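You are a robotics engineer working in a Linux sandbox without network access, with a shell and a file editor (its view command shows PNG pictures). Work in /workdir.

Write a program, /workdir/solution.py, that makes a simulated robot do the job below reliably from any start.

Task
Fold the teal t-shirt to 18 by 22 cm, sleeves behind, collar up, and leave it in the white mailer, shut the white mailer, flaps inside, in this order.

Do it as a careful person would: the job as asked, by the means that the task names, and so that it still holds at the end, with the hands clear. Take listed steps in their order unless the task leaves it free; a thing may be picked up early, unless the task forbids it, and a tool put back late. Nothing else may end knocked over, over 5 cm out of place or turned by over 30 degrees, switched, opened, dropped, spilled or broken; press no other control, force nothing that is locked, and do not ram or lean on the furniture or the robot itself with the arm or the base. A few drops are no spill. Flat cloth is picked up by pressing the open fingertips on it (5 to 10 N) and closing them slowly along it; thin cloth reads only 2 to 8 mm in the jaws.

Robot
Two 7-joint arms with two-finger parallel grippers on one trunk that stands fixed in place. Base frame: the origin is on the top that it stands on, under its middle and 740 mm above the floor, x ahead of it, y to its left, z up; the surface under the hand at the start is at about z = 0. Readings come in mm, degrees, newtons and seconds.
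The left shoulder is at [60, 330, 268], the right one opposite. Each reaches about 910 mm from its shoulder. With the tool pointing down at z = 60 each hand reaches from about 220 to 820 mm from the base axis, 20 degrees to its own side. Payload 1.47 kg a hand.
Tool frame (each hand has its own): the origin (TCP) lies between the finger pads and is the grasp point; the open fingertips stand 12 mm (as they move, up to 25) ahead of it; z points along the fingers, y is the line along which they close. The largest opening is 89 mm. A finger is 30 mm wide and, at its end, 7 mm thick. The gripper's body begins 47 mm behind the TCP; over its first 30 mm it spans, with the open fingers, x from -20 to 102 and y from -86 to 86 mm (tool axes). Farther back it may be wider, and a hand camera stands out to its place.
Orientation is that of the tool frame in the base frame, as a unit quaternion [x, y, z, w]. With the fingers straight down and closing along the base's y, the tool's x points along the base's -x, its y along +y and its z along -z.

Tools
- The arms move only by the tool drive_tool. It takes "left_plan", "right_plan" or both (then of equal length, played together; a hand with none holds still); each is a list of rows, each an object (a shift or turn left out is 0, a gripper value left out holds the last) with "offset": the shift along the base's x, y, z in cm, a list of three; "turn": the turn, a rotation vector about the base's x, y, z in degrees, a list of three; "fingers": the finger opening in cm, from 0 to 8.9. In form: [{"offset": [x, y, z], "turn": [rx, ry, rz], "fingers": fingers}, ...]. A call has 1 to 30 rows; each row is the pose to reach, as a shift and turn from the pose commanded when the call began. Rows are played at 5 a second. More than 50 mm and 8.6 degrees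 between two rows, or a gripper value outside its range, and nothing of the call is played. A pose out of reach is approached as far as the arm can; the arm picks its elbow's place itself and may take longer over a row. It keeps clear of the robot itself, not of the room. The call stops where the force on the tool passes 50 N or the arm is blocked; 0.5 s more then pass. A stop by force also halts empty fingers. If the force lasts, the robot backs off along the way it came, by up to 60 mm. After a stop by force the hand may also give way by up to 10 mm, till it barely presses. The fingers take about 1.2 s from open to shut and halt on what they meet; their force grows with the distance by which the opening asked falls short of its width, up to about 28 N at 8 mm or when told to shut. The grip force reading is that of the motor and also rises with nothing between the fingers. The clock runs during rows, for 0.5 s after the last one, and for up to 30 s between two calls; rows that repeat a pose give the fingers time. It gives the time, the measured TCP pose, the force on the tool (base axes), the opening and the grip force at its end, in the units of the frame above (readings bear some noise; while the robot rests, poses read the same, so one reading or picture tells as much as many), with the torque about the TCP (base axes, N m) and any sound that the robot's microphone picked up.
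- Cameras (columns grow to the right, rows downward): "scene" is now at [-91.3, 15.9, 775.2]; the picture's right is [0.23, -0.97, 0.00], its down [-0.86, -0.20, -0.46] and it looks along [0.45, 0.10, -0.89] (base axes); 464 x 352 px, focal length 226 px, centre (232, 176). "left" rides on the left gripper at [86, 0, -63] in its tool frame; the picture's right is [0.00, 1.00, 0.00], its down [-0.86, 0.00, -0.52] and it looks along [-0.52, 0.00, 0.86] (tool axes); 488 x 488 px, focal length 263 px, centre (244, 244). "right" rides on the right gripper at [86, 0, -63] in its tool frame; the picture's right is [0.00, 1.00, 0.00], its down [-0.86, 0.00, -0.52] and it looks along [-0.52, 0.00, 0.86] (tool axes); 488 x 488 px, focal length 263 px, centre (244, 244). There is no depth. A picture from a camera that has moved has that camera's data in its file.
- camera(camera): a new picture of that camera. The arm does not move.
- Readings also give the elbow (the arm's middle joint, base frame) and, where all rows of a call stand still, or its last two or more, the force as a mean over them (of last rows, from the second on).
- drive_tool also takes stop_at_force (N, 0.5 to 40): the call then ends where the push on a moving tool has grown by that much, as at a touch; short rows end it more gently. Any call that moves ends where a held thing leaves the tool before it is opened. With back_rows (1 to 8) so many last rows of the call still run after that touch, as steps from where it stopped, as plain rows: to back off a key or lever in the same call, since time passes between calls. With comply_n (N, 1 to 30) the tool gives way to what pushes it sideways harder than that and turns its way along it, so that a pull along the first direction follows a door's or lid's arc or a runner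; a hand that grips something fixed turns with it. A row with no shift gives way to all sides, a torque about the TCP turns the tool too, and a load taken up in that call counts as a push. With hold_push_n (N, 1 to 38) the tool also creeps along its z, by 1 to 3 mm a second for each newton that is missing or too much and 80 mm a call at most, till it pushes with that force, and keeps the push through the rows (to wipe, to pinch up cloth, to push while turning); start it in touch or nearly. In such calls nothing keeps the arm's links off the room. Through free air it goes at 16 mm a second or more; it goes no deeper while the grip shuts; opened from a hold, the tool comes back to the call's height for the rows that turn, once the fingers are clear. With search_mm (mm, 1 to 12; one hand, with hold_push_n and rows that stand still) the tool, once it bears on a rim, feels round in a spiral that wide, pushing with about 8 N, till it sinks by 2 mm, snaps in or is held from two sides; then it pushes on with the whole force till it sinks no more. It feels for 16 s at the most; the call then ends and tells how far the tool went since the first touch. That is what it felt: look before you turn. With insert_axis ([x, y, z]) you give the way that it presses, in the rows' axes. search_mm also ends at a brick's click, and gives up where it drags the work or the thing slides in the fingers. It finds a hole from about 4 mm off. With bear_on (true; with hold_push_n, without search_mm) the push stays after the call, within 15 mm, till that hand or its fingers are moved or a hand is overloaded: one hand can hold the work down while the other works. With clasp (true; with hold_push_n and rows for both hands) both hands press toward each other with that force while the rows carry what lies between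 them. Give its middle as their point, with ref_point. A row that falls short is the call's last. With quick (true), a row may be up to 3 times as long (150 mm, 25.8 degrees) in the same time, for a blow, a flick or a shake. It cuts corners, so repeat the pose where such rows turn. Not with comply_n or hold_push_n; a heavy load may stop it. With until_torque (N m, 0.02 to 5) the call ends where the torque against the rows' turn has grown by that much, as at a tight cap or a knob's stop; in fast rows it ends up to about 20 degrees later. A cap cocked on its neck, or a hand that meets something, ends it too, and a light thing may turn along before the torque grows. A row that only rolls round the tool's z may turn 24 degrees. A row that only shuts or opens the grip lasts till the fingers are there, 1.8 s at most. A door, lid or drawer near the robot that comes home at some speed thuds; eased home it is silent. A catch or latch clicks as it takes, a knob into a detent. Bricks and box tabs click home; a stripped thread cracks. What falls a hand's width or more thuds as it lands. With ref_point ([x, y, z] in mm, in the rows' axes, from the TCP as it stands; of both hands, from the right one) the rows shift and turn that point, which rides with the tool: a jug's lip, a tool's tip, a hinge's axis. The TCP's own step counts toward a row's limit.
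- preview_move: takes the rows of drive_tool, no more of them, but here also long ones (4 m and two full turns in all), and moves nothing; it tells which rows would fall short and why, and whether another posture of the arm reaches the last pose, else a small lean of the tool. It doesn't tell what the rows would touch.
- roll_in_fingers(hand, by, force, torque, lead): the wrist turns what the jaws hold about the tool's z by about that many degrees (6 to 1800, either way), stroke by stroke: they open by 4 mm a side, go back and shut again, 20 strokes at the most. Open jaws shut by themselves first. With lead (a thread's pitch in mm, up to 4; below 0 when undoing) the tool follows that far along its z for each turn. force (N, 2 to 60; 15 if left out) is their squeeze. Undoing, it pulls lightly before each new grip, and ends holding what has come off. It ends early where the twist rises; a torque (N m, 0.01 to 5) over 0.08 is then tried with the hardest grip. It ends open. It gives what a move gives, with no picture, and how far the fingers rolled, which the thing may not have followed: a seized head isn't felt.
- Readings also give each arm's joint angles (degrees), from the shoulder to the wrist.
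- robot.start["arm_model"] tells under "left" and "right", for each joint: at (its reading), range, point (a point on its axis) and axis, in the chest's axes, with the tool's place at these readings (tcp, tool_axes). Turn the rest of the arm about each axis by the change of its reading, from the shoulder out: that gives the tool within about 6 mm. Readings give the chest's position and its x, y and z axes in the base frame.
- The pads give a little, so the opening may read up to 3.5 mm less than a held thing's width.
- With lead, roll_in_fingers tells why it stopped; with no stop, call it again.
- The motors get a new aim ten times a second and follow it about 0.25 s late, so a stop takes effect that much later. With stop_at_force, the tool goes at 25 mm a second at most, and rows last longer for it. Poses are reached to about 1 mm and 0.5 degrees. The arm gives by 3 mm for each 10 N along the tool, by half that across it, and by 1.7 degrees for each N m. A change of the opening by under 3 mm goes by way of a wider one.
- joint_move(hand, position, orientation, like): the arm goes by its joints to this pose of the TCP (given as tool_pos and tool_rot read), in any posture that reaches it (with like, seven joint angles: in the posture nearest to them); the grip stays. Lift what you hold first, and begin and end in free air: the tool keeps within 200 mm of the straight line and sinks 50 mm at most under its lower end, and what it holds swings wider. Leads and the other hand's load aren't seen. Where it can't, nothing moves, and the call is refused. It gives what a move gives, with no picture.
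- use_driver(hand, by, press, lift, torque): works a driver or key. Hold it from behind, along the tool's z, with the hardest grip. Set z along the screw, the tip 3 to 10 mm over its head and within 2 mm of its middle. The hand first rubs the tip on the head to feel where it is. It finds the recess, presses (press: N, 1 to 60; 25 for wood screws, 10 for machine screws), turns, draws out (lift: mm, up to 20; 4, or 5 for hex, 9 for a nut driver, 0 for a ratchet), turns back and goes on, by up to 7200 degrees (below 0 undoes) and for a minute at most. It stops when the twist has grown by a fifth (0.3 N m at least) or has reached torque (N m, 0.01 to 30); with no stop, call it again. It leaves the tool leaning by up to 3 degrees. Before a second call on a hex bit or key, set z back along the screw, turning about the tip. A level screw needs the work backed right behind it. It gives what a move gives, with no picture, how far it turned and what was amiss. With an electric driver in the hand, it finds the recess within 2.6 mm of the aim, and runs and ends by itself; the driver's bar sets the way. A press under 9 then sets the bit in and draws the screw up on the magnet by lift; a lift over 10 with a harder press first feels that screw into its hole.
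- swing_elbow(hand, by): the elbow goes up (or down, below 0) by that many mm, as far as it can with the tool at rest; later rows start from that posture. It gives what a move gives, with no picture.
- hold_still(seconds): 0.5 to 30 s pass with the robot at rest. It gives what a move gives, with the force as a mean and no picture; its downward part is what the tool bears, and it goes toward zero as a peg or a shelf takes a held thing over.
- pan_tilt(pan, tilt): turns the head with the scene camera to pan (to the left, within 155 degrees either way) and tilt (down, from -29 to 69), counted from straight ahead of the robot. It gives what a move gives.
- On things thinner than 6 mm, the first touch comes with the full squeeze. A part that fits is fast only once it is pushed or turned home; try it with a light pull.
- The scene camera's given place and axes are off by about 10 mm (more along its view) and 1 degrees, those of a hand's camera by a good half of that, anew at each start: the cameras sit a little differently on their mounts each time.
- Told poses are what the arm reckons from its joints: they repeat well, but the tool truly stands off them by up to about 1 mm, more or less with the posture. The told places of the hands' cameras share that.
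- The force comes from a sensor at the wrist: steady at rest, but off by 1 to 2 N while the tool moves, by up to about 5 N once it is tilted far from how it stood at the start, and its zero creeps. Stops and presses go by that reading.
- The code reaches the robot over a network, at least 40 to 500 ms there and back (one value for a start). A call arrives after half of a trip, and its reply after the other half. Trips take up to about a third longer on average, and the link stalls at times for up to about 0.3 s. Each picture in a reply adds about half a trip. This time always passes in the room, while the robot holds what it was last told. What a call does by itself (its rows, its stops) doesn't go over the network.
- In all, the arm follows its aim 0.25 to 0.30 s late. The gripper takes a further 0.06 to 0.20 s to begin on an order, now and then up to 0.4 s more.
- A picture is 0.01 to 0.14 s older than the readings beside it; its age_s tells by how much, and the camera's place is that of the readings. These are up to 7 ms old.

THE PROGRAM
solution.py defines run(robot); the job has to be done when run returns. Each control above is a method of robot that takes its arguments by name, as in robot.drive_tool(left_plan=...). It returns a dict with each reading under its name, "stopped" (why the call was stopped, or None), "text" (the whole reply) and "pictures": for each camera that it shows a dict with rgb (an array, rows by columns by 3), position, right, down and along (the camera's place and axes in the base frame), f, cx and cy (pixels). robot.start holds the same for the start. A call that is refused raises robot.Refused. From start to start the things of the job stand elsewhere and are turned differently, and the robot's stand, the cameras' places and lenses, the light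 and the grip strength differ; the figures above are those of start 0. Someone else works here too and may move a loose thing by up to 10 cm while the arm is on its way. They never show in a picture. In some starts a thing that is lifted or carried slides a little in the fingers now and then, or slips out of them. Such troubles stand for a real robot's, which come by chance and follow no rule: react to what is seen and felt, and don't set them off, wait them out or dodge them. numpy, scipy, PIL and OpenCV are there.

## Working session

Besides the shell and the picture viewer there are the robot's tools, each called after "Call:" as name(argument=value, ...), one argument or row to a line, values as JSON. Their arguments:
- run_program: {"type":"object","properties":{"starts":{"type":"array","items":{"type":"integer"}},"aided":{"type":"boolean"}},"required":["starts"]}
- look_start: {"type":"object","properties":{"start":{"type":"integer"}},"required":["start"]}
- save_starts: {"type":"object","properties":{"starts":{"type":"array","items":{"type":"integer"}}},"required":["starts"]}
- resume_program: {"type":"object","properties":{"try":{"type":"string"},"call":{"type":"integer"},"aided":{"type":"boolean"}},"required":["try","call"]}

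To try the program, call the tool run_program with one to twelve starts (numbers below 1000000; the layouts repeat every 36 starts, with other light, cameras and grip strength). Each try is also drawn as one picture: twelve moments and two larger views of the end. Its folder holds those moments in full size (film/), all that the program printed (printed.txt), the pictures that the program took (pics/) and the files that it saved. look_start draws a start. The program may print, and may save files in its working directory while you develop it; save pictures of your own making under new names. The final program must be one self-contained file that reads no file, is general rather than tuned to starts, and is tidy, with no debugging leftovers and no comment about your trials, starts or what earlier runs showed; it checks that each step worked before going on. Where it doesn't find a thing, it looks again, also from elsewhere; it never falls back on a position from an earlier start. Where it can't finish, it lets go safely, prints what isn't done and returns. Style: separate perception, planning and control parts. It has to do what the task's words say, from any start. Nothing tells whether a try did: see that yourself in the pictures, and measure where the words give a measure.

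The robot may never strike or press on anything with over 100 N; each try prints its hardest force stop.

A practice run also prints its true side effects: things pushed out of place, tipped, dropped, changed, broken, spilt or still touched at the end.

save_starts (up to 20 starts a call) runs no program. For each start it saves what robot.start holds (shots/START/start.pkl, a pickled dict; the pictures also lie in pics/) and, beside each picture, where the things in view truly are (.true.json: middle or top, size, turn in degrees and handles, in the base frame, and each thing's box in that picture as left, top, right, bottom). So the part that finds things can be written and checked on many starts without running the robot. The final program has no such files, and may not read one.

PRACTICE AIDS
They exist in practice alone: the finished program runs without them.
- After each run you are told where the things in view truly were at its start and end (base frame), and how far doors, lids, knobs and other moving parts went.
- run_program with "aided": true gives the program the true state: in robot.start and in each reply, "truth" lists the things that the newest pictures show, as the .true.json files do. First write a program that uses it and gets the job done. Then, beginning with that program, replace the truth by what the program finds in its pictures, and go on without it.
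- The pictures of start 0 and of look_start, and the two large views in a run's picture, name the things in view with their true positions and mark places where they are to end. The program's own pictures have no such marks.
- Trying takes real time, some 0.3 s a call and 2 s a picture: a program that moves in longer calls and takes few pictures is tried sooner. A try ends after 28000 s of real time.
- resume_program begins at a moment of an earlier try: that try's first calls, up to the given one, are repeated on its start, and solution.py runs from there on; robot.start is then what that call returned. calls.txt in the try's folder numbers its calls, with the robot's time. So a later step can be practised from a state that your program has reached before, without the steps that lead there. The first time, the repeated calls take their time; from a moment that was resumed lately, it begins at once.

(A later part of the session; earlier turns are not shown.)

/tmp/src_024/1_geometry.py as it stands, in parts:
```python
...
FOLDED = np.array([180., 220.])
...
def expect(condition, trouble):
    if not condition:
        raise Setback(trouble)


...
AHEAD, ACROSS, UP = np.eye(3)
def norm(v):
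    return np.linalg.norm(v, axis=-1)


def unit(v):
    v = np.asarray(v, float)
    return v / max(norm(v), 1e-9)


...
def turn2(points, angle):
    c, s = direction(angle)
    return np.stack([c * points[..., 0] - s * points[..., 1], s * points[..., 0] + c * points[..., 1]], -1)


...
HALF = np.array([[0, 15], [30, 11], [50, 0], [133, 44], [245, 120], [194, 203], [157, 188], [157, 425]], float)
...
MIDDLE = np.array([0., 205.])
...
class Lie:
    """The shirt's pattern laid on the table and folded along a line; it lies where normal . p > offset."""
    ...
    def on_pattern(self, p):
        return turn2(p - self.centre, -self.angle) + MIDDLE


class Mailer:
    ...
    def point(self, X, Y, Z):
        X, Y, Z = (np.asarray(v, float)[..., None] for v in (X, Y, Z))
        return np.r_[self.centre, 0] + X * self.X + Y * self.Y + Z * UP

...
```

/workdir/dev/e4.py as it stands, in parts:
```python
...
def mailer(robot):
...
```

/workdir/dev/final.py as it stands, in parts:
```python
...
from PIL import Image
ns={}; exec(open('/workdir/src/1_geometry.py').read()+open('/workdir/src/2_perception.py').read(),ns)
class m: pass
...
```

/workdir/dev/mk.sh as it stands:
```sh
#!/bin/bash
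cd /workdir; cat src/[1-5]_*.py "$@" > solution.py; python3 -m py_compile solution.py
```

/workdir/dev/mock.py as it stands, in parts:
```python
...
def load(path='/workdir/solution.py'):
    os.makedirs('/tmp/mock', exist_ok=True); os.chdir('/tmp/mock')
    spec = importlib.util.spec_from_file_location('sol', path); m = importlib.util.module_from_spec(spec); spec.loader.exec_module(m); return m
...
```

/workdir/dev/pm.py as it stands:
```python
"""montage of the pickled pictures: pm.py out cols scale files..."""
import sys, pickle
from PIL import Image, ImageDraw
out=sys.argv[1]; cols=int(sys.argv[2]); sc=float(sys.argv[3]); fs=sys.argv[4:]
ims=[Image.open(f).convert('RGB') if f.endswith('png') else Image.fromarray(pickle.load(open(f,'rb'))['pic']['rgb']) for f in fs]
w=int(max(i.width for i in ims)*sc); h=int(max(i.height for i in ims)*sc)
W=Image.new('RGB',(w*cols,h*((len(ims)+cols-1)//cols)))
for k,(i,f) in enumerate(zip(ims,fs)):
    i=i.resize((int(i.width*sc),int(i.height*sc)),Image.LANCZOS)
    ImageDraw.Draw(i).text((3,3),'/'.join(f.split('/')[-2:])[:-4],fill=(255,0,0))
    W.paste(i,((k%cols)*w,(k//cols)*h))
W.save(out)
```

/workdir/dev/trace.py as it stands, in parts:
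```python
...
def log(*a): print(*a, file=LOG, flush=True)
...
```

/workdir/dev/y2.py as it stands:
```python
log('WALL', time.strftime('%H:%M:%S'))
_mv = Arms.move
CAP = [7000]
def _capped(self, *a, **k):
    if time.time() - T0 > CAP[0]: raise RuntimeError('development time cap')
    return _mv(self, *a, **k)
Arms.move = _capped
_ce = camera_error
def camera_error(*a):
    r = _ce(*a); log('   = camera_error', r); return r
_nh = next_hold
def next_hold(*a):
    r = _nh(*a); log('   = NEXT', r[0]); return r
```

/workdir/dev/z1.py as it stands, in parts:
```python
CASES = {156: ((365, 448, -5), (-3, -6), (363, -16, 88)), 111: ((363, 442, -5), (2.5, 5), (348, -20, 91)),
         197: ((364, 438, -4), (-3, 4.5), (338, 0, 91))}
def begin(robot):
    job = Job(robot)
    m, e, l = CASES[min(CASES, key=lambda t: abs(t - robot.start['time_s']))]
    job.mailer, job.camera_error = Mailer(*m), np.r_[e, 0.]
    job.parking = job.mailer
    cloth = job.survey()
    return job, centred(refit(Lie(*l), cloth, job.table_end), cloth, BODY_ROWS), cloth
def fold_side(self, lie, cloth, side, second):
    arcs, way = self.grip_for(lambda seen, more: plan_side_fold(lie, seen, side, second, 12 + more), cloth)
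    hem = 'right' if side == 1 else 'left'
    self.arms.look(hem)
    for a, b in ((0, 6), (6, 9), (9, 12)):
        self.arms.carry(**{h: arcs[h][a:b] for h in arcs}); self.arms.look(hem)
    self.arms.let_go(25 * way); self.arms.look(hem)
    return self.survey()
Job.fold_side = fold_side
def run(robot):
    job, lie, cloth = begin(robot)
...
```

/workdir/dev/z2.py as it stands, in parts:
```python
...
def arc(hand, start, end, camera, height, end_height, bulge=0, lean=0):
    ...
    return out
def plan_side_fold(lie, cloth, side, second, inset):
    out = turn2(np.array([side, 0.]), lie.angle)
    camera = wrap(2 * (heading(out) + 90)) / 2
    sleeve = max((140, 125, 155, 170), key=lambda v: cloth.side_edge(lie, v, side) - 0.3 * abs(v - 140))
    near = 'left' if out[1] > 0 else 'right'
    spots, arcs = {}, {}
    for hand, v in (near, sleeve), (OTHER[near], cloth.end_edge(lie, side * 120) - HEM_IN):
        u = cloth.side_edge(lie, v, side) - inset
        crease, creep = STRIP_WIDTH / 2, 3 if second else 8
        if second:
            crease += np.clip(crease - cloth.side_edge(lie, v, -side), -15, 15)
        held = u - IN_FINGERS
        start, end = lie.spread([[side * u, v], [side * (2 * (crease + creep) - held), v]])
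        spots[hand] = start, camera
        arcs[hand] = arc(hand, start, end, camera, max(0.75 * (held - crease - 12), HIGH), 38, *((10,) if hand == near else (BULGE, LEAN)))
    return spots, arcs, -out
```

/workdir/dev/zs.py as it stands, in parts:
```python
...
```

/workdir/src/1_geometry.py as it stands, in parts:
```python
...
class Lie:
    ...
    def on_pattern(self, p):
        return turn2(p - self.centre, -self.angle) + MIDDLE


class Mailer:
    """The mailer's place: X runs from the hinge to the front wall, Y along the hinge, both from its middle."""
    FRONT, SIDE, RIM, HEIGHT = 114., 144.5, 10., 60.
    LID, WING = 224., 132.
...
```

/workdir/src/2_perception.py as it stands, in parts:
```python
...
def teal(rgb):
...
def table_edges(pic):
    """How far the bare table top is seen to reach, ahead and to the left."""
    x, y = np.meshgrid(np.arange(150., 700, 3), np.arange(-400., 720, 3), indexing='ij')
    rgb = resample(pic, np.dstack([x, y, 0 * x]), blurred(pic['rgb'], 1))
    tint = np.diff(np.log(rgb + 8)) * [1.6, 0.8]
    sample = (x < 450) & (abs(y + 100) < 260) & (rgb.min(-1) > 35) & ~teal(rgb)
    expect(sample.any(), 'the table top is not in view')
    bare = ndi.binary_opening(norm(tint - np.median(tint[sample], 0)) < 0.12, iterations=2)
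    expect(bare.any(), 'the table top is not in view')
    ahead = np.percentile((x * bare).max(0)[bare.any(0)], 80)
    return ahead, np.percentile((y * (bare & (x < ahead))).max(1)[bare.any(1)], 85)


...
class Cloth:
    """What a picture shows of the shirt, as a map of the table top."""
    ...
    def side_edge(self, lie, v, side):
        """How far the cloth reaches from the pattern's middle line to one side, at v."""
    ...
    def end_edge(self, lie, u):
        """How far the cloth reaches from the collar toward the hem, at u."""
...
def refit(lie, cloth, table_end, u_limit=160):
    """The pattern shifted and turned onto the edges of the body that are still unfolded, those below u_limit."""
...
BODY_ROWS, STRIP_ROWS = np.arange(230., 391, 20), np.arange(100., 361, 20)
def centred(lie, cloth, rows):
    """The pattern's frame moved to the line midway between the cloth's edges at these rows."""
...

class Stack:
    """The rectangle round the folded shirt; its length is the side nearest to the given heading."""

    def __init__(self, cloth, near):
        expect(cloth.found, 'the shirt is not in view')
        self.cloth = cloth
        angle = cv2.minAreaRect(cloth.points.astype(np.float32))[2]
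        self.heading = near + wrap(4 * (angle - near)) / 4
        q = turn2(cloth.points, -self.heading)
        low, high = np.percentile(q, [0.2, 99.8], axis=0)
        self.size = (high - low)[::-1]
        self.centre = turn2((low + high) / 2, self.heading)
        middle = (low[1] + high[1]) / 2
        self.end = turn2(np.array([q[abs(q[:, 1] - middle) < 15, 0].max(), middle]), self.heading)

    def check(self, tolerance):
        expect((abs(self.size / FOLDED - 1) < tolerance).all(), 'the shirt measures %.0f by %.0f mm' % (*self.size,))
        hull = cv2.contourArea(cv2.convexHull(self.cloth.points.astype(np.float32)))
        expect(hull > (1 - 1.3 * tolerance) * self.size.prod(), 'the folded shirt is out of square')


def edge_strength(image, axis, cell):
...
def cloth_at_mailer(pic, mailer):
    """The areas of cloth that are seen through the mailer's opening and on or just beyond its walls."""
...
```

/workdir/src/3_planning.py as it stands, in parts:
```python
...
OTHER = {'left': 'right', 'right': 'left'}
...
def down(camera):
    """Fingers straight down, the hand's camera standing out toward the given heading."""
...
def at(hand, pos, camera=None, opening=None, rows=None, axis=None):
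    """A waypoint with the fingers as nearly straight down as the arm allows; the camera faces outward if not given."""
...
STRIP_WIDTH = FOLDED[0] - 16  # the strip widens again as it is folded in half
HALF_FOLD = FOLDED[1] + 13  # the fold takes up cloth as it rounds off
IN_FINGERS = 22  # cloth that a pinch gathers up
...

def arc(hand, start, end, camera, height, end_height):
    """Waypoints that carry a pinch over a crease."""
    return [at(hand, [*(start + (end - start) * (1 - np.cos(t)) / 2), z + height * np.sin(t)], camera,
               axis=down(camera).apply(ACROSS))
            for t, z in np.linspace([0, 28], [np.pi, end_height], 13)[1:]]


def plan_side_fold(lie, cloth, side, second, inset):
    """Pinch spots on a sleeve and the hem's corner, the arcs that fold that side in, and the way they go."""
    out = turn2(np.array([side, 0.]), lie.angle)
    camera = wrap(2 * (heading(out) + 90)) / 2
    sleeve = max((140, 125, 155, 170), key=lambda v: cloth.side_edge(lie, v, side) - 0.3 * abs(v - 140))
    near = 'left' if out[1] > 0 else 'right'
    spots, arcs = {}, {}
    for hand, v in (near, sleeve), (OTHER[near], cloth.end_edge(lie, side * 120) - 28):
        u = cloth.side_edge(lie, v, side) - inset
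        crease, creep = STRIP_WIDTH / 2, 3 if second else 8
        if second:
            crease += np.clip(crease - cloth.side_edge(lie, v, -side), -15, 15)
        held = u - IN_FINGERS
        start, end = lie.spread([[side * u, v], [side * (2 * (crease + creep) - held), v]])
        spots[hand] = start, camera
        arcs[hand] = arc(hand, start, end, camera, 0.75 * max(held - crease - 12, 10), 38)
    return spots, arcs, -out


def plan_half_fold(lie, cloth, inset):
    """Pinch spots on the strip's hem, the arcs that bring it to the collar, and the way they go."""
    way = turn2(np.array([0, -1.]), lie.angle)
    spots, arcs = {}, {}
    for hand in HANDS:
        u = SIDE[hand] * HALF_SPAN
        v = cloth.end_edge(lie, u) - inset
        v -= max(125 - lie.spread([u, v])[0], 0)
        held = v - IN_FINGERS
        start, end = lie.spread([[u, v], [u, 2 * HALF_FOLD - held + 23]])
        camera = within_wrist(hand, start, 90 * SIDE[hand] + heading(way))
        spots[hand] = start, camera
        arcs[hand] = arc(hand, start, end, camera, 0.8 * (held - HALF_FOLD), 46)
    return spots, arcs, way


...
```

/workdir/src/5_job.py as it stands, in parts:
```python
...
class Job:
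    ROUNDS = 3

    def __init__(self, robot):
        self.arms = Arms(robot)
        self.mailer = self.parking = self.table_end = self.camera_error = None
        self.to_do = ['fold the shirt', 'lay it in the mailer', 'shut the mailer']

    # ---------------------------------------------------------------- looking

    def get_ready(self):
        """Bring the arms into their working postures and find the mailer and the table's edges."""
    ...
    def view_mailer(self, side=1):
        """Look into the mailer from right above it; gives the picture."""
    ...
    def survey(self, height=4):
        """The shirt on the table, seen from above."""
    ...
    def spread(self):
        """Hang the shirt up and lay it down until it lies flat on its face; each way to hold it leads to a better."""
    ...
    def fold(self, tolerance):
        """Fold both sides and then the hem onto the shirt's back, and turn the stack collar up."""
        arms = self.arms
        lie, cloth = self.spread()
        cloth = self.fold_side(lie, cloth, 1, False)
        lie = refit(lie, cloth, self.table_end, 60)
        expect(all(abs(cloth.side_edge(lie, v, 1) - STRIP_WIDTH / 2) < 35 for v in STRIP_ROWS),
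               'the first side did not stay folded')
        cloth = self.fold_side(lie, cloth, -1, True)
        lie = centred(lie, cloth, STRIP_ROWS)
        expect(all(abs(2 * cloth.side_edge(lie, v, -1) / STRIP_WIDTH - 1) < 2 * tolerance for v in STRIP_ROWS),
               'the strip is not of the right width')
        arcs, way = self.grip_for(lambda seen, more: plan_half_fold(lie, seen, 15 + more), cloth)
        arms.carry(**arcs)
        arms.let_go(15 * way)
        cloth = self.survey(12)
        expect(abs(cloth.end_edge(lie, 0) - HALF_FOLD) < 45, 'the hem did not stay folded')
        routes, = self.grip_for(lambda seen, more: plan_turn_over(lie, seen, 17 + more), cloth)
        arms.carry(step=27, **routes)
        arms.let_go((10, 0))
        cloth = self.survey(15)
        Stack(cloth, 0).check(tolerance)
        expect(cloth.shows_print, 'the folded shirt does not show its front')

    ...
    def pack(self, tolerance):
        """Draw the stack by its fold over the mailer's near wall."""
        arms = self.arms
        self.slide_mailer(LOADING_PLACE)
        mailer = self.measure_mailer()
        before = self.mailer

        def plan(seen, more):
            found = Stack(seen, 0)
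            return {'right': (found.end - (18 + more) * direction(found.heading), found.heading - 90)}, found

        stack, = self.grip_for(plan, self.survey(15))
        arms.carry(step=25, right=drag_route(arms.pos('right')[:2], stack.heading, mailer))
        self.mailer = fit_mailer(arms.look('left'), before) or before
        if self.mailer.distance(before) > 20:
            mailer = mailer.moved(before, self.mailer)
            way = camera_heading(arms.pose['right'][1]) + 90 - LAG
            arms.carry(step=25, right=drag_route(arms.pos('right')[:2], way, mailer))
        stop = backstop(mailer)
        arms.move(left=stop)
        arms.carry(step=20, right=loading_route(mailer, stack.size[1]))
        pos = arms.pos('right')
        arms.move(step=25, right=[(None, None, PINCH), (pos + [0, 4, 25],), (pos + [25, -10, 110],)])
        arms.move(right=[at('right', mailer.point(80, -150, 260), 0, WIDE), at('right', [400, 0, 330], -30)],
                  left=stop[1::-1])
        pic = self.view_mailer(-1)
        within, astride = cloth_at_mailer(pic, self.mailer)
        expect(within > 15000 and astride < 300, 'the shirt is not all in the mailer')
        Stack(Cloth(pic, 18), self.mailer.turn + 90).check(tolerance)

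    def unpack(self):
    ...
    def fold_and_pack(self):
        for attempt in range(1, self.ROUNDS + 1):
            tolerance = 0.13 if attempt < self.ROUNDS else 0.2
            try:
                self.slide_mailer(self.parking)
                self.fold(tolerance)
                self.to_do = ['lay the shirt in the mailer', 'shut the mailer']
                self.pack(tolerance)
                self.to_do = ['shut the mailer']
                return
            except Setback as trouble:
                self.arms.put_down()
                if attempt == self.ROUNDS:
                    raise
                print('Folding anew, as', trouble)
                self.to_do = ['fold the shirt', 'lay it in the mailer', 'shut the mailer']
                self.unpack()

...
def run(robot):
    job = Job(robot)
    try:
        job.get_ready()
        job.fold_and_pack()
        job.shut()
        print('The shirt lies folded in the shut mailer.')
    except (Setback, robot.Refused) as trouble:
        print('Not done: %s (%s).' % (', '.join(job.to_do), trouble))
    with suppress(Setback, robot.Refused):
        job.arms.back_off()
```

Call:
resume_program(
  try="025_start123456",
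  call=60,
)

```text
start 123456: the program ran to its end; ended at 205 s after 29 calls; force stops 0; side effects: none; picture: runs/028_start123456/film.png
truly, at the start (base frame, mm): white mailer inside top [316.0, 380.0, 3.0], turned 90.0 degrees; teal t-shirt middle [178.0, -54.0, 26.0], its own corners (two of the hem, then the upper outer ends) [[160.0, -46.0, 1.0], [194.0, -105.0, 1.0], [216.0, -141.0, 5.0], [112.0, 19.0, 1.0]], the middle of its top edge [178.0, -169.0, 1.0], 24% lying open; white mailer middle [320.0, 380.0, 2.0], turned 90.0 degrees; white mailer right wall top middle [320.0, 520.0, 60.0], turned to 89.6 degrees (shut 90.0, open 0.0); white mailer right inner wall middle [320.0, 516.0, 31.0], turned to 89.7 degrees (shut 90.0, open 0.0); white mailer right outer wall middle [320.0, 523.0, 31.0], turned to 89.5 degrees (shut 90.0, open 0.0); white mailer tuck flap middle [206.0, 380.0, 310.0], turned to 0.0 degrees (shut 90.0, open 0.0); white mailer lid middle [206.0, 380.0, 172.0], turned to -0.0 degrees (shut 90.0, open 0.0); white mailer front wall middle [434.0, 380.0, 30.0], turned to 90.0 degrees (shut 90.0, open 0.0); white mailer left lid wing middle [206.0, 226.0, 180.0], turned to -0.0 degrees (shut 90.0, open 0.0); white mailer left wall top middle [320.0, 240.0, 60.0], turned to 89.6 degrees (shut 90.0, open 0.0); white mailer left front ear middle [381.0, 240.0, 29.0], turned to 89.8 degrees (shut 90.0, open 0.0); pencil tin middle [345.0, 710.0, 8.0], turned 86.0 degrees; white mailer left outer wall middle [320.0, 236.0, 31.0], turned to 89.5 degrees (shut 90.0, open 0.0); white mailer back wall middle [206.0, 380.0, 31.0], turned to 90.0 degrees (shut 90.0, open 0.0); white mailer left inner wall middle [320.0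, 244.0, 31.0], turned to 89.7 degrees (shut 90.0, open 0.0)
truly, at the end (base frame, mm): teal t-shirt middle [322.0, 2.0, 9.0], its own corners (two of the hem, then the upper outer ends) [[123.0, 10.0, 14.0], [123.0, 32.0, 14.0], [439.0, -32.0, 17.0], [435.0, 54.0, 23.0]], the middle of its top edge [510.0, -12.0, -14.0], 43% lying open; white mailer middle [365.0, 448.0, 2.0], turned 85.0 degrees; white mailer left lid wing middle [237.0, 305.0, 180.0], turned to -0.0 degrees (shut 90.0, open 0.0); white mailer tuck flap middle [249.0, 458.0, 310.0], turned to -0.0 degrees (shut 90.0, open 0.0); white mailer left wall top middle [353.0, 309.0, 60.0], turned to 89.6 degrees (shut 90.0, open 0.0); white mailer left outer wall middle [352.0, 305.0, 31.0], turned to 89.5 degrees (shut 90.0, open 0.0); white mailer lid middle [250.0, 458.0, 172.0], turned to -0.5 degrees (shut 90.0, open 0.0); white mailer front wall middle [478.0, 438.0, 30.0], turned to 89.8 degrees (shut 90.0, open 0.0); white mailer back wall middle [251.0, 458.0, 31.0], turned to 90.0 degrees (shut 90.0, open 0.0); white mailer right lid wing middle [264.0, 612.0, 180.0], turned to -0.0 degrees (shut 90.0, open 0.0); white mailer right inner wall middle [377.0, 584.0, 31.0], turned to 89.7 degrees (shut 90.0, open 0.0)
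truly, parts that move: white mailer right wall top turns from 90 (shut) to 0 (open) degrees: 89.6 at the start, 89.6 to 89.6 on the way, 89.6 at the end; white mailer right inner wall turns from 90 (shut) to 0 (open) degrees: 89.7 at the start, 89.7 to 89.7 on the way, 89.7 at the end; white mailer right outer wall turns from 90 (shut) to 0 (open) degrees: 89.5 at the start, 89.5 to 89.5 on the way, 89.5 at the end; white mailer tuck flap turns from 90 (shut) to 0 (open) degrees: 0 at the start, 0 to 0 on the way, -0 at the end; white mailer lid turns from 90 (shut) to 0 (open) degrees: -0 at the start, -0.5 to -0 on the way, -0.5 at the end; white mailer front wall turns from 90 (shut) to 0 (open) degrees: 90 at the start, 89.8 to 90 on the way, 89.8 at the end; white mailer left lid wing turns from 90 (shut) to 0 (open) degrees: -0 at the start, -0 to -0 on the way, -0 at the end; white mailer left wall top turns from 90 (shut) to 0 (open) degrees: 89.6 at the start, 89.6 to 89.6 on the way, 89.6 at the end
```

```bash
cd /workdir; sed -i 's/^HEM_IN, LEAN, HIGH, BULGE = .*/HEM_IN, LEAN, HIGH, BULGE = 14, 55, 52, 25/' dev/z2.py; dev/mk.sh dev/z2.py dev/trace.py dev/y2.py dev/z1.py
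```

```text
(no output)
```

Call:
resume_program(
  try="025_start123456",
  call=60,
)

```text
start 123456: the program ran to its end; ended at 213 s after 31 calls; force stops 0; side effects: none; picture: runs/029_start123456/film.png
truly, at the start (base frame, mm): white mailer inside top [316.0, 380.0, 3.0], turned 90.0 degrees; teal t-shirt middle [178.0, -54.0, 26.0], its own corners (two of the hem, then the upper outer ends) [[160.0, -46.0, 1.0], [194.0, -105.0, 1.0], [216.0, -141.0, 5.0], [112.0, 19.0, 1.0]], the middle of its top edge [178.0, -169.0, 1.0], 24% lying open; white mailer middle [320.0, 380.0, 2.0], turned 90.0 degrees; white mailer right wall top middle [320.0, 520.0, 60.0], turned to 89.6 degrees (shut 90.0, open 0.0); white mailer right inner wall middle [320.0, 516.0, 31.0], turned to 89.7 degrees (shut 90.0, open 0.0); white mailer right outer wall middle [320.0, 523.0, 31.0], turned to 89.5 degrees (shut 90.0, open 0.0); white mailer tuck flap middle [206.0, 380.0, 310.0], turned to 0.0 degrees (shut 90.0, open 0.0); white mailer lid middle [206.0, 380.0, 172.0], turned to -0.0 degrees (shut 90.0, open 0.0); white mailer front wall middle [434.0, 380.0, 30.0], turned to 90.0 degrees (shut 90.0, open 0.0); white mailer left lid wing middle [206.0, 226.0, 180.0], turned to -0.0 degrees (shut 90.0, open 0.0); white mailer left wall top middle [320.0, 240.0, 60.0], turned to 89.6 degrees (shut 90.0, open 0.0); white mailer left front ear middle [381.0, 240.0, 29.0], turned to 89.8 degrees (shut 90.0, open 0.0); pencil tin middle [345.0, 710.0, 8.0], turned 86.0 degrees; white mailer left outer wall middle [320.0, 236.0, 31.0], turned to 89.5 degrees (shut 90.0, open 0.0); white mailer back wall middle [206.0, 380.0, 31.0], turned to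 90.0 degrees (shut 90.0, open 0.0); white mailer left inner wall middle [320.0, 244.0, 31.0], turned to 89.7 degrees (shut 90.0, open 0.0)
truly, at the end (base frame, mm): teal t-shirt middle [319.0, -17.0, 9.0], its own corners (two of the hem, then the upper outer ends) [[124.0, -15.0, 13.0], [126.0, 15.0, 16.0], [436.0, -50.0, 15.0], [429.0, 37.0, 23.0]], the middle of its top edge [509.0, -33.0, -13.0], 43% lying open; white mailer middle [365.0, 448.0, 2.0], turned 85.0 degrees; white mailer left lid wing middle [237.0, 305.0, 180.0], turned to -0.0 degrees (shut 90.0, open 0.0); white mailer tuck flap middle [249.0, 458.0, 310.0], turned to -0.0 degrees (shut 90.0, open 0.0); white mailer left wall top middle [353.0, 309.0, 60.0], turned to 89.6 degrees (shut 90.0, open 0.0); white mailer left outer wall middle [352.0, 305.0, 31.0], turned to 89.5 degrees (shut 90.0, open 0.0); white mailer lid middle [250.0, 458.0, 172.0], turned to -0.5 degrees (shut 90.0, open 0.0); white mailer front wall middle [478.0, 438.0, 30.0], turned to 89.8 degrees (shut 90.0, open 0.0); white mailer back wall middle [251.0, 458.0, 31.0], turned to 90.0 degrees (shut 90.0, open 0.0); white mailer right lid wing middle [264.0, 612.0, 180.0], turned to -0.0 degrees (shut 90.0, open 0.0); white mailer right inner wall middle [377.0, 584.0, 31.0], turned to 89.7 degrees (shut 90.0, open 0.0)
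truly, parts that move: white mailer right wall top turns from 90 (shut) to 0 (open) degrees: 89.6 at the start, 89.6 to 89.6 on the way, 89.6 at the end; white mailer right inner wall turns from 90 (shut) to 0 (open) degrees: 89.7 at the start, 89.7 to 89.7 on the way, 89.7 at the end; white mailer right outer wall turns from 90 (shut) to 0 (open) degrees: 89.5 at the start, 89.5 to 89.5 on the way, 89.5 at the end; white mailer tuck flap turns from 90 (shut) to 0 (open) degrees: 0 at the start, 0 to 0 on the way, -0 at the end; white mailer lid turns from 90 (shut) to 0 (open) degrees: -0 at the start, -0.5 to -0 on the way, -0.5 at the end; white mailer front wall turns from 90 (shut) to 0 (open) degrees: 90 at the start, 89.8 to 90 on the way, 89.8 at the end; white mailer left lid wing turns from 90 (shut) to 0 (open) degrees: -0 at the start, -0 to -0 on the way, -0 at the end; white mailer left wall top turns from 90 (shut) to 0 (open) degrees: 89.6 at the start, 89.6 to 89.6 on the way, 89.6 at the end
```

```bash
cd /workdir; python3 dev/zs.py pics/m.png runs/028_* runs/029_*; grep -h "plan_\|!!" runs/02[89]*/log.txt | cut -c1-150
```

```text
   = plan_side_fold 100:192/186 140:195/207 220:159/178 300:151/151 360:149/149 end 435
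   = plan_side_fold 100:81/194 140:81/214 220:78/182 300:75/156 360:77/156 end 445
   = plan_half_fold 100:82/82 140:81/80 220:79/81 300:78/79 360:80/76 end 446
   = plan_side_fold 100:192/186 140:195/207 220:159/178 300:151/151 360:149/149 end 435
   = plan_side_fold 100:79/193 140:78/215 220:75/189 300:73/156 360:73/155 end 441
   = plan_half_fold 100:79/82 140:80/79 220:79/79 300:80/80 360:81/80 end 443
```

View /workdir/pics/m.png

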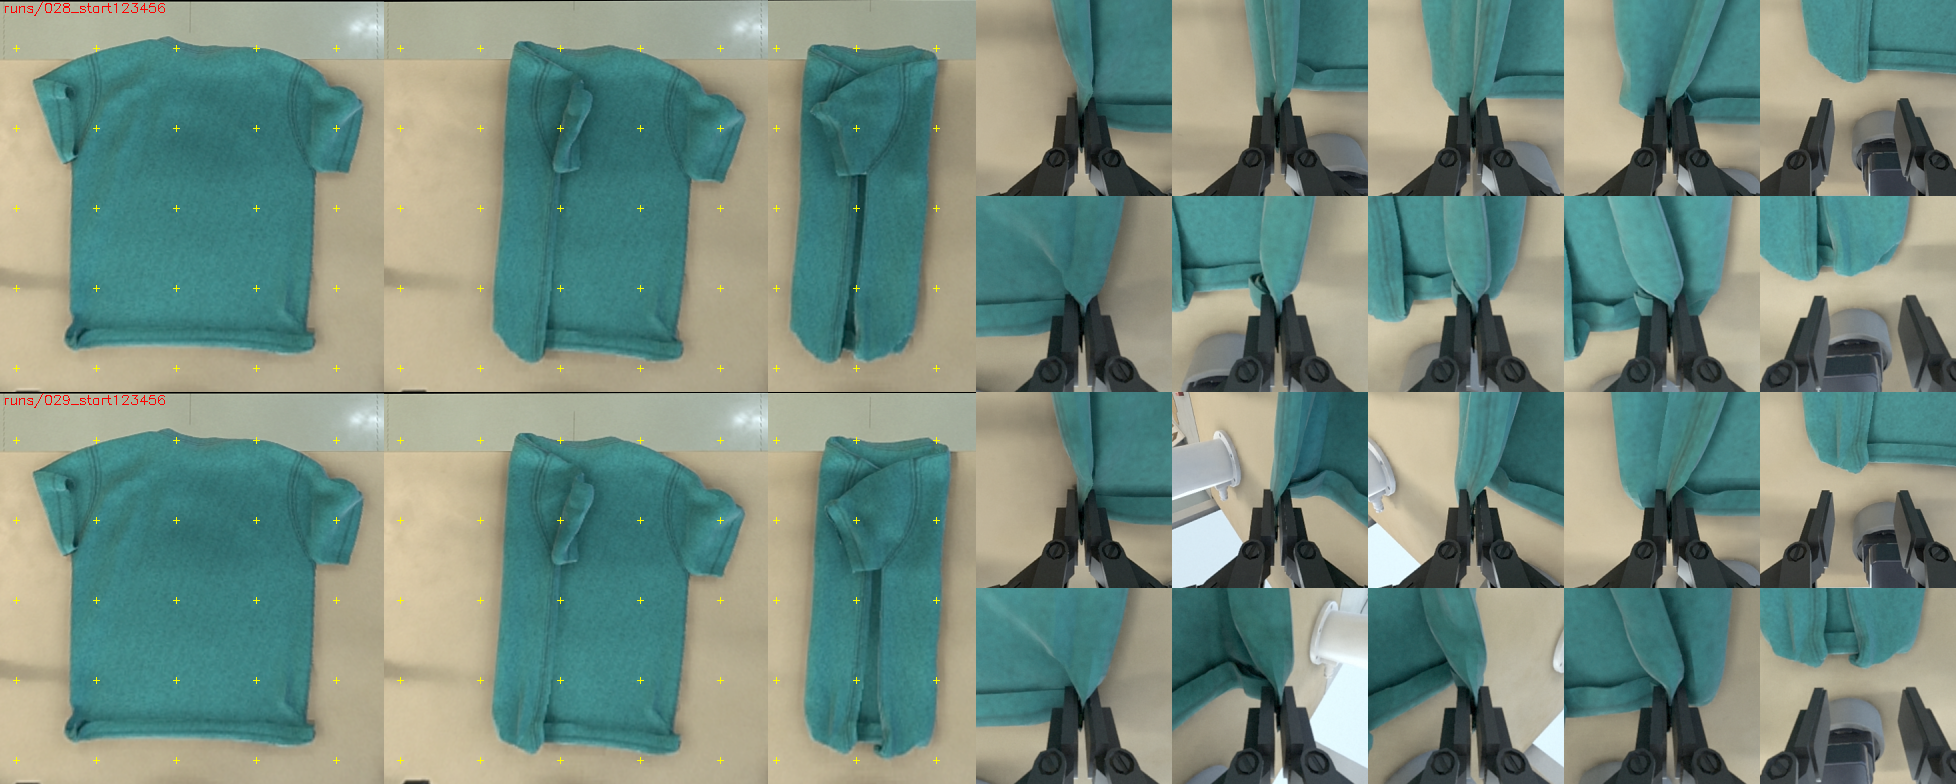

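```bash
cd /workdir; cat > dev/dv.py <<'E'
import sys,re,glob,pickle,numpy as np
ns={}; exec(''.join(open(f).read() for f in sorted(glob.glob('/workdir/src/[1-3]_*.py'))),ns); globals().update({k:v for k,v in ns.items() if not k.startswith('__')})
for run in sys.argv[1:]:
    err=np.zeros(3); last=None; L=None; out=None
    for l in open(run+'/log.txt'):
        g=re.match(r'PIC (\d+) right survey',l)
        if g: last=int(g.group(1))
        g=re.search(r'camera_error \[(.*)\]',l)
        if g: err=np.array(g.group(1).split(),float)
        g=re.search(r'= refit (\S+),(\S+) (\S+)',l)
        if g: L=Lie(*map(float,g.groups()))
        if 'plan_side_fold' in l and out is None:
            d=pickle.load(open(glob.glob('%s/p%02d_*'%(run,last))[0],'rb')); pic={**d['pic'],'position':d['pic']['position']-err}
            c=Cloth(pic); te=table_edges(pic)[0]; lie=centred(refit(L,c,te),c,BODY_ROWS); q=lie.on_pattern(c.points)
            dv=[[round(q[abs(q[:,0]-s*u)<3,1].min()-np.interp(u,*HALF[2:5].T)) for s in (1,-1)] for u in (110,130,150,165)]
            t=[t for t in d['truth'] if 'shirt' in t['name']][0]; n=np.array(t['neck'])
            if n[0]>490: n[0]=490+np.hypot(n[0]-490,n[2]-3)*1.03
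            out='%-24s te %.0f top x %.0f dv %s neck dv %.0f'%(run,te,lie.spread([0,0])[0],dv,lie.on_pattern(n[:2])[1]-15)
        g=re.search(r'plan_turn_over end (\d+)',l)
        if g and out: out+=' end '+g.group(1)
        g=re.search(r'STACK (\S+)',l)
        if g and out: print(out,g.group(1)); break
E
python3 dev/dv.py runs/025_* runs/024_*; grep -h "^fold_side<" runs/02[345]*/log.txt | awk '{split($4,a,",");split($8,b,","); m=a[1]<b[1]?$4:$8; print m}' | sort -n | head -5
```

```text
runs/025_start123456     te 492 top x 567 dv [[36, 35], [32, 32], [28, 30], [22, 37]] neck dv 27 end 248 179,194
runs/025_start314159     te 495 top x 544 dv [[7, 7], [-1, 4], [-8, 2], [-12, 0]] neck dv 2 end 236 180,218
runs/025_start36         te 699 top x 534 dv [[4, -1], [-3, -3], [-13, -6], [-15, -8]] neck dv -7 end 244 167,217
runs/025_start38         te 495 top x 553 dv [[20, 27], [15, 26], [8, 21], [4, 19]] neck dv 10 end 238 202,213
runs/025_start39         te 495 top x 549 dv [[26, 31], [23, 31], [19, 28], [25, 27]] neck dv 33 end 254 189,199
runs/025_start41         te 495 top x 542 dv [[33, 29], [29, 25], [26, 23], [23, 19]] neck dv 30 end 240 176,203
runs/025_start500010     te 501 top x 556 dv [[12, -1], [4, -8], [-4, -12], [-11, -15]] neck dv 2 end 236 174,230
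runs/025_start777777     te 699 top x 541 dv [[3, -4], [-2, -12], [-10, -18], [-13, -21]] neck dv -1 end 241 180,220
runs/024_start1          te 498 top x 556 dv [[12, 16], [8, 10], [-2, 6], [-4, 4]] neck dv 15 end 218 166,190
runs/024_start4          te 486 top x 530 dv [[20, 29], [17, 28], [10, 26], [7, 25]] neck dv 18 end 244 181,198
runs/024_start6          te 492 top x 546 dv [[13, 10], [8, 7], [2, 5], [-4, 0]] neck dv 9 end 231 153,191
runs/024_start7          te 495 top x 557 dv [[13, 17], [4, 12], [-3, 8], [-8, 4]] neck dv 10 end 228 185,203
109,-49,38
121,-48,39
124,-37,38
127,-49,39
128,61,38
```

```bash
cd /workdir; cat > dev/te.py <<'E'
import sys,re,glob,pickle,numpy as np
ns={}; exec(''.join(open(f).read() for f in sorted(glob.glob('/workdir/src/[1-3]_*.py'))),ns); globals().update({k:v for k,v in ns.items() if not k.startswith('__')})
for run in sys.argv[1:]:
    P=lambda pat:[pickle.load(open(f,'rb'))['pic'] for f in sorted(glob.glob(run+pat))]
    print(run[5:], [tuple(int(v) for v in table_edges(p)) for p in P('/p*get_ready.pkl')], [int(table_edges(p)[0]) for p in P('/p*survey.pkl')[:9]])
E
python3 dev/te.py runs/025_* runs/024_* runs/023_*; python3 dev/pm.py pics/m.png 4 0.9 runs/025_start{36,777777,41,39}/p01*.pkl runs/025_start{36,777777,41,39}/p06*.pkl
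```

```text
025_start123456 [(546, 599)] [489, 489, 489, 489, 489, 489, 489, 489, 489]
025_start314159 [(492, 587)] [489, 489, 489, 489, 489, 489, 489, 489]
025_start36 [(531, 590)] [492, 699, 699, 699, 699, 699, 699, 699, 699]
025_start38 [(504, 590)] [495, 495, 498, 495, 495, 495, 495, 495]
025_start39 [(537, 605)] [501, 501, 504, 504, 501, 501, 504, 501, 501]
025_start41 [(489, 536)] [489, 489, 489, 492, 492, 492, 492, 489, 489]
025_start500010 [(537, 593)] [510, 510, 510, 510, 510, 510, 510, 510]
025_start777777 [(507, 596)] [501, 699, 501, 699, 501, 699, 699, 699, 699]
024_start1 [(530, 608)] [498, 498, 498, 498, 498, 498, 498, 498, 498]
024_start4 [(528, 488)] [486, 486, 486, 486, 486, 486, 486, 486, 486]
024_start6 [(523, 602)] [492, 492, 492, 492, 492, 492, 492, 492, 492]
024_start7 [(528, 545)] [495, 495, 495, 495, 495, 495, 495, 495, 495]
023_start2 [(492, 590)] [492, 492, 492, 492, 492, 492, 492, 492]
023_start4 [(528, 488)] [486, 486, 486, 486, 486, 486, 486, 486]
023_start5 [(510, 539)] [501, 501, 501, 501, 501, 501, 501, 501]
023_start6 [(525, 602)] [492, 492, 492, 492, 492, 492, 492, 492]
```

View /workdir/pics/m.png

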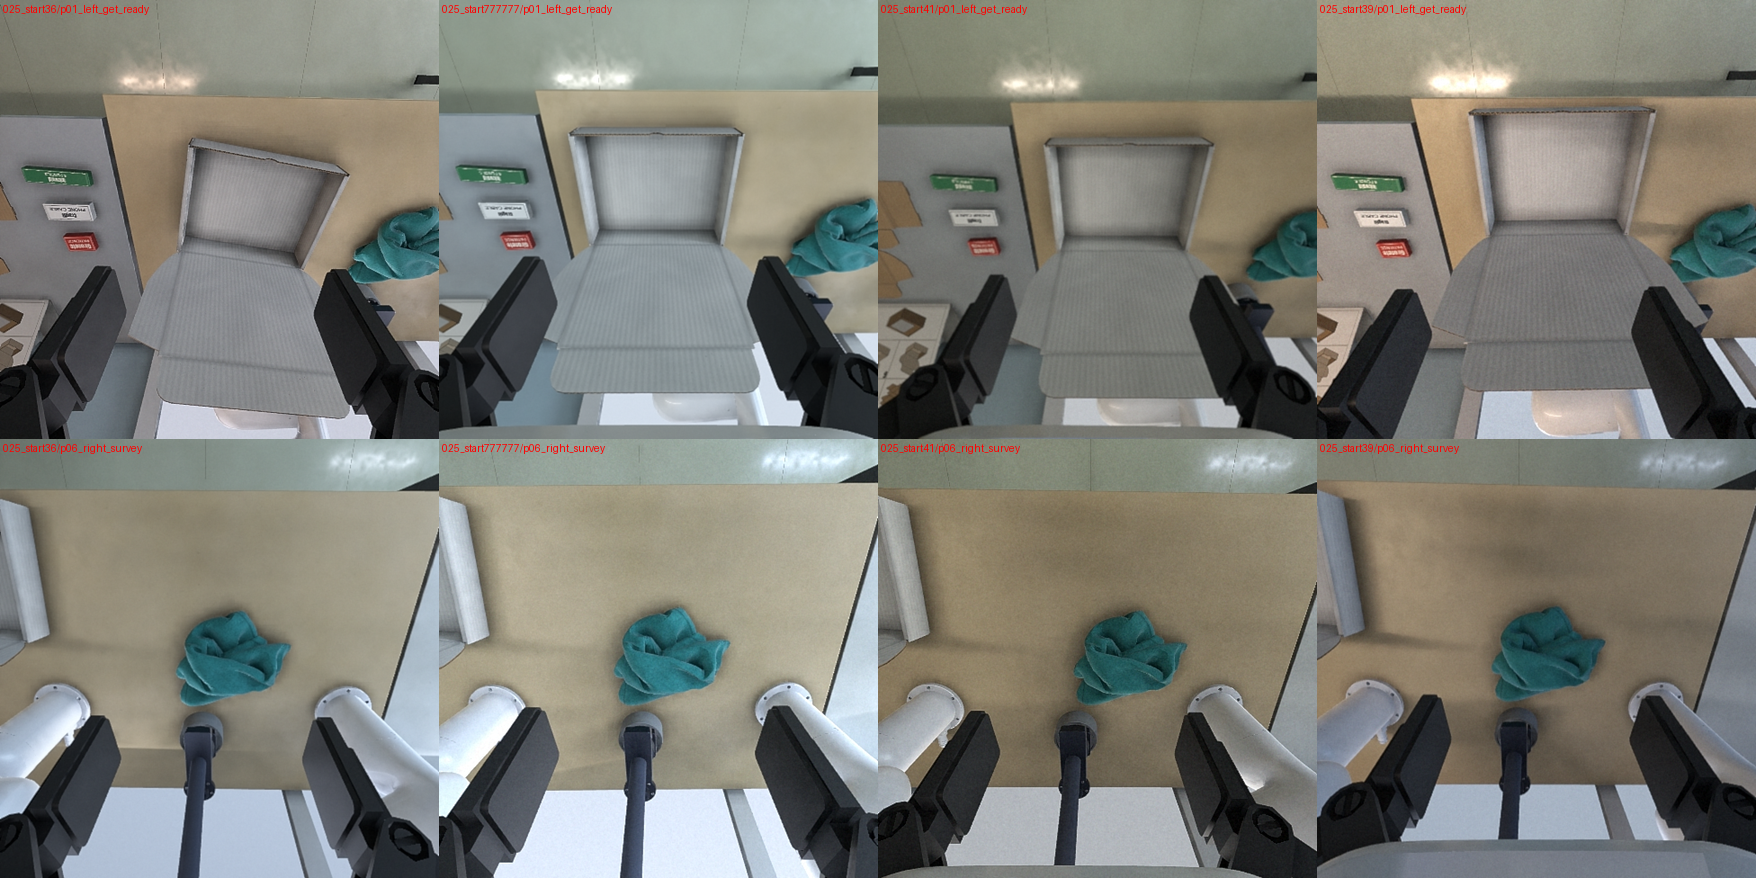

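```bash
cd /workdir; cp -r src /tmp/src_025; python3 - <<'E'
import re
def sub(f,a,b):
    s=open(f).read(); assert s.count(a)==1,(f,a,s.count(a)); open(f,'w').write(s.replace(a,b))
P='src/2_perception.py'
sub(P,'''    sample = (x < 450) & (abs(y + 100) < 260) & (rgb.min(-1) > 35) & ~teal(rgb)
    expect(sample.any(), 'the table top is not in view')
    bare = ndi.binary_opening(norm(tint - np.median(tint[sample], 0)) < 0.12, iterations=2)
    expect(bare.any(), 'the table top is not in view')
    ahead = np.percentile((x * bare).max(0)[bare.any(0)], 80)
    return ahead, np.percentile((y * (bare & (x < ahead))).max(1)[bare.any(1)], 85)
''','''    seen = (rgb.min(-1) > 35) & ~teal(rgb)
    step = (tint[4:] - tint[:-4]) * (seen[4:] & seen[:-4])[..., None]
    length = norm((step / (norm(step)[..., None] + 0.05)).sum(1))
    ahead = x[2 + np.argmax(ndi.gaussian_filter1d(length, 1.5)), 0]
    sample = seen & (x < ahead - 30) & (abs(y + 100) < 260)
    expect(sample.any(), 'the table top is not in view')
    bare = ndi.binary_opening((norm(tint - np.median(tint[sample], 0)) < 0.12) & (x < ahead), iterations=2)
    expect(bare.any(), 'the table top is not in view')
    return ahead, np.percentile((y * bare).max(1)[bare.any(1)], 85)
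''')
sub(P,'"""How far the bare table top is seen to reach, ahead and to the left."""','"""How far the table top reaches ahead, to the longest step in tint, and how far it is seen bare to the left."""')
E
python3 dev/te.py runs/025_* runs/024_* runs/023_*
```

```text
025_start123456 [(495, 599)] [489, 489, 489, 492, 489, 489, 489, 489, 489]
025_start314159 [(492, 587)] [489, 489, 489, 489, 489, 489, 489, 489]
025_start36 [(495, 590)] [492, 492, 492, 492, 492, 492, 492, 492, 492]
025_start38 [(504, 590)] [495, 495, 495, 495, 495, 495, 495, 495]
025_start39 [(498, 605)] [501, 501, 501, 501, 501, 501, 501, 501, 501]
025_start41 [(489, 536)] [489, 489, 492, 492, 492, 489, 492, 492, 492]
025_start500010 [(492, 593)] [507, 510, 510, 507, 507, 507, 510, 510]
025_start777777 [(507, 596)] [501, 501, 501, 501, 501, 504, 501, 501, 501]
024_start1 [(501, 608)] [498, 498, 498, 498, 501, 501, 498, 498, 498]
024_start4 [(495, 329)] [486, 486, 486, 486, 486, 486, 486, 486, 486]
024_start6 [(504, 602)] [492, 492, 492, 492, 492, 492, 492, 492, 492]
024_start7 [(501, 545)] [498, 498, 498, 498, 498, 498, 498, 498, 498]
023_start2 [(495, 590)] [492, 492, 495, 495, 495, 492, 492, 492]
023_start4 [(495, 329)] [486, 486, 486, 486, 489, 486, 486, 489]
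023_start5 [(498, 539)] [501, 501, 501, 501, 501, 501, 501, 501]
023_start6 [(504, 602)] [492, 492, 492, 492, 492, 492, 492, 492]
```

```bash
cd /workdir; python3 - <<'E'
def sub(f,a,b):
    s=open(f).read(); assert s.count(a)==1,(f,a,s.count(a)); open(f,'w').write(s.replace(a,b))
G,P,L,C,J=['src/%s.py'%n for n in ('1_geometry','2_perception','3_planning','4_control','5_job')]
sub(G,'''        return turn2(p - self.centre, -self.angle) + MIDDLE
''','''        return turn2(p - self.centre, -self.angle) + MIDDLE

    def level_with(self, collar):
        """The unfolded pattern, slid along its middle line until its top is level with the point."""
        return Lie(*self.spread(MIDDLE + [0, self.on_pattern(collar)[1]]), self.angle)
''')
sub(P,'''class Stack:
''','''def find_collar(lie, cloth):
    """Where the flat shirt begins, told by its shoulders: the collar may hang off the table and the hem be rolled."""
    q, (u, v) = lie.on_pattern(cloth.points), HALF[3]
    shoulders = [q[abs(q[:, 0] - side * (u - 3)) < 3, 1].min(initial=np.inf) for side in (1, -1)]
    return lie.spread([0, np.clip(np.mean(shoulders) - v, -15, 40)])


class Stack:
''')
sub(P,'''        self.cloth = cloth
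        angle = cv2.minAreaRect(cloth.points.astype(np.float32))[2]
''','''        hull = cv2.convexHull(cloth.points.astype(np.float32))
        angle = cv2.minAreaRect(hull)[2]
''')
sub(P,'''        self.centre = turn2((low + high) / 2, self.heading)
''','''        self.filled = cv2.contourArea(hull) / self.size.prod()
''')
sub(P,'''
    def check(self, tolerance):
        expect((abs(self.size / FOLDED - 1) < tolerance).all(), 'the shirt measures %.0f by %.0f mm' % (*self.size,))
        hull = cv2.contourArea(cv2.convexHull(self.cloth.points.astype(np.float32)))
        expect(hull > (1 - 1.3 * tolerance) * self.size.prod(), 'the folded shirt is out of square')
''','''

def check_fold(views, tolerance):
    """Gives the folded shirt's size, the mean of these views of it, if that is the size asked for."""
    size = np.mean([stack.size for stack in views], 0)
    expect((abs(size / FOLDED - 1) < tolerance).all(), 'the shirt measures %.0f by %.0f mm' % (*size,))
    expect(np.mean([stack.filled for stack in views]) > 1 - 1.3 * tolerance, 'the folded shirt is out of square')
    return size
''')
sub(L,'HALF_FOLD = FOLDED[1] + 13','HALF_FOLD = FOLDED[1] + 5')
sub(L,'''def arc(hand, start, end, camera, height, end_height):
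    """Waypoints that carry a pinch over a crease."""
    return [at(hand, [*(start + (end - start) * (1 - np.cos(t)) / 2), z + height * np.sin(t)], camera,
               axis=down(camera).apply(ACROSS))
            for t, z in np.linspace([0, 28], [np.pi, end_height], 13)[1:]]
''','''def arc(hand, start, end, camera, height, end_height, ahead=0):
    """Waypoints that carry a pinch over a crease; the top of the arc lies so far ahead of its middle."""
    top = np.r_[ahead * unit(end - start), height]
    return [at(hand, np.r_[start + (end - start) * (1 - np.cos(t)) / 2, z] + top * np.sin(t), camera,
               axis=down(camera).apply(ACROSS))
            for t, z in np.linspace([0, 28], [np.pi, end_height], 13)[1:]]


def on_hem(lie, cloth, u, inset, nearest):
    """The v of a pinch on the hem at u, which comes no nearer to the trunk than given."""
    v = cloth.end_edge(lie, u) - inset
    return v - max(nearest - lie.spread([u, v])[0], 0)
''')
sub(L,'(OTHER[near], cloth.end_edge(lie, side * 120) - 28):','(OTHER[near], on_hem(lie, cloth, side * 120, inset + 2, 105)):')
sub(L,'cloth.side_edge(lie, v, -side), -15, 15)','cloth.side_edge(lie, min(v, STRIP_ROWS[-1]), -side), -15, 15)')
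sub(L,'0.75 * max(held - crease - 12, 10), 38)','max(0.75 * (held - crease - 12), 52), 38, 10 if hand == near else 25)')
sub(L,'''        v = cloth.end_edge(lie, u) - inset
        v -= max(125 - lie.spread([u, v])[0], 0)
''','''        v = on_hem(lie, cloth, u, inset, 125)
''')
sub(J,'''    ROUNDS = 3
''','''    TOLERANCES = 0.10, 0.13, 0.2  # of the folded size, for each attempt
''')
sub(J,'''        self.mailer = self.parking = self.table_end = self.camera_error = None
''','''        self.mailer = self.parking = self.table_end = self.camera_error = self.size = None
''')
sub(J,'''        cloth = self.fold_side(lie, cloth, 1, False)
        lie = refit(lie, cloth, self.table_end, 60)
''','''        collar = find_collar(lie, cloth)
        cloth = self.fold_side(lie.level_with(collar), cloth, 1, False)
        lie = refit(lie, cloth, self.table_end, 60).level_with(collar)
''')
sub(J,'        Stack(cloth, 0).check(tolerance)\n','        check_fold([Stack(cloth, 0)], tolerance)\n')
sub(J,'''        pic = self.view_mailer(-1)
        within, astride = cloth_at_mailer(pic, self.mailer)
        expect(within > 15000 and astride < 300, 'the shirt is not all in the mailer')
        Stack(Cloth(pic, 18), self.mailer.turn + 90).check(tolerance)
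''','''        self.size = check_fold([self.view_packed(side) for side in (1, -1)], tolerance)

    def view_packed(self, side):
        pic = self.view_mailer(side)
        within, astride = cloth_at_mailer(pic, self.mailer)
        expect(within > 15000 and astride < 300, 'the shirt is not all in the mailer')
        return Stack(Cloth(pic, 18), self.mailer.turn + 90)
''')
sub(J,'''        for attempt in range(1, self.ROUNDS + 1):
            tolerance = 0.13 if attempt < self.ROUNDS else 0.2
''','''        for tolerance in self.TOLERANCES:
''')
sub(J,'if attempt == self.ROUNDS:','if tolerance == self.TOLERANCES[-1]:')
sub(J,"print('The shirt lies folded in the shut mailer.')","print('The shirt lies in the shut mailer, folded to %.0f by %.0f mm.' % (*job.size,))")
E
grep -n "\.centre\b" src/*.py | grep -i stack; cat dev/mock2.py | head -70
```

```text
src/1_geometry.py:89:        self.centre, self.angle = np.stack([x, y], -1), angle
"""dry run: mock2.py start [park_y] [scenario]"""
import sys, pickle, numpy as np
sys.path.insert(0, '/workdir/dev')
import mock
from mock import Mock, load
k = int(sys.argv[1]); m = load(); r = Mock(k); sc = sys.argv[3] if len(sys.argv) > 3 else 'plain'
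t = [t for t in r.truth if t['name'] == 'white mailer'][0]; r.box = (*t['centre'][:2], t['yaw'])
R = '/workdir/runs/'; L = lambda f: pickle.load(open(R + f + '.pkl', 'rb'))['pic']
fold = ['023_start2/p%d_right_survey' % i for i in (10, 11, 12, 13, 14)]
Q = {'survey': {'plain': ['015_start%d/p02_right_top' % (5 if k == 5 else 0), '015_start%d/p04_right_top' % (5 if k == 5 else 0)],
                'long': ['015_start1/p%02d_right_top' % i for i in (2, 4, 6, 8, 9)], 'again': ['023_start6/p%s_right_survey' % i for i in ('06', '08', '18')], 'swap': ['015_start3/p04_right_top'], 'unpack': []}[sc] + fold,
     'lay_by_tips': ['015_start0/p03_right_trail'], 'view_mailer': ['019_start0/p05_left_box'], 'get_ready': ['020_start0/p01_left_v0']}
def camera(camera):
    f = sys._getframe(1)
    while f.f_code.co_name in ('look', '_look'): f = f.f_back
    q = Q.get(f.f_code.co_name, Q['get_ready']); return {'pictures': {camera: L(q.pop(0) if len(q) > 1 else q[0])}}
r.camera = camera
m.fit_mailer = lambda pic, g: m.Mailer(*BOX[0][:2], BOX[0][2] - 90)
BOX = [r.box]; left = [2]
def cam(*a):
    left[0] -= 1; return (20000, 0) if left[0] > 0 or sc != 'unpack' else (0, 0)
m.camera_error = lambda *a: np.zeros(3); m.cloth_at_mailer = cam; m.seen_shift = lambda *a: 0; m.shows_print = lambda p: sc != 'swap'; m.Stack.check = lambda *a: None
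if len(sys.argv) > 2: m.parking_place = lambda y: m.Mailer(365, float(sys.argv[2]), -5)
def hook(name, before=None, after=None):
    f = getattr(m.Job, name)
    def g(self, *a, **kw):
        print('--', name, 't%.0f' % r.r['time_s'])
        if before: before(self, *a)
        out = f(self, *a, **kw)
        if after: after(self, *a)
        return out
    setattr(m.Job, name, g)
def slid(self, p): BOX[0] = r.box = (*p.centre, p.turn + 90)
hook('grip_and_slide', lambda *a: setattr(r, 'box', None), slid)
hook('take_lid', None, lambda *a: setattr(r, 'box', None))
for n in ('lay_by_tips', 'lay_by_hem', 'fold_side', 'pack', 'bend_flat', 'lower_lid', 'press_home', 'unpack'): hook(n)
op = m.Arms.opening; m.Arms.opening = lambda s, h: 7 if op(s, h) == 4 else op(s, h)
ea = m.eased
def eased(h, p, rot):
    o = ea(h, p, rot); d = np.degrees((o * rot.inv()).magnitude())
    if d > 0 and r.box is None: print('eased', h, p.round(), round(d))
    return o
m.eased = eased
lbh = m.Job.lay_by_hem; m.Job.lay_by_hem = lambda *a: (lbh(*a), m.Lie(340, -10, 90))[1]
if sc == 'unpack':
    j = m.Job(r); j.get_ready(); j.slide_mailer(m.LOADING_PLACE); j.unpack(); j.slide_mailer(j.parking)
else: m.run(r)
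print('time %.0f' % r.r['time_s'])
```

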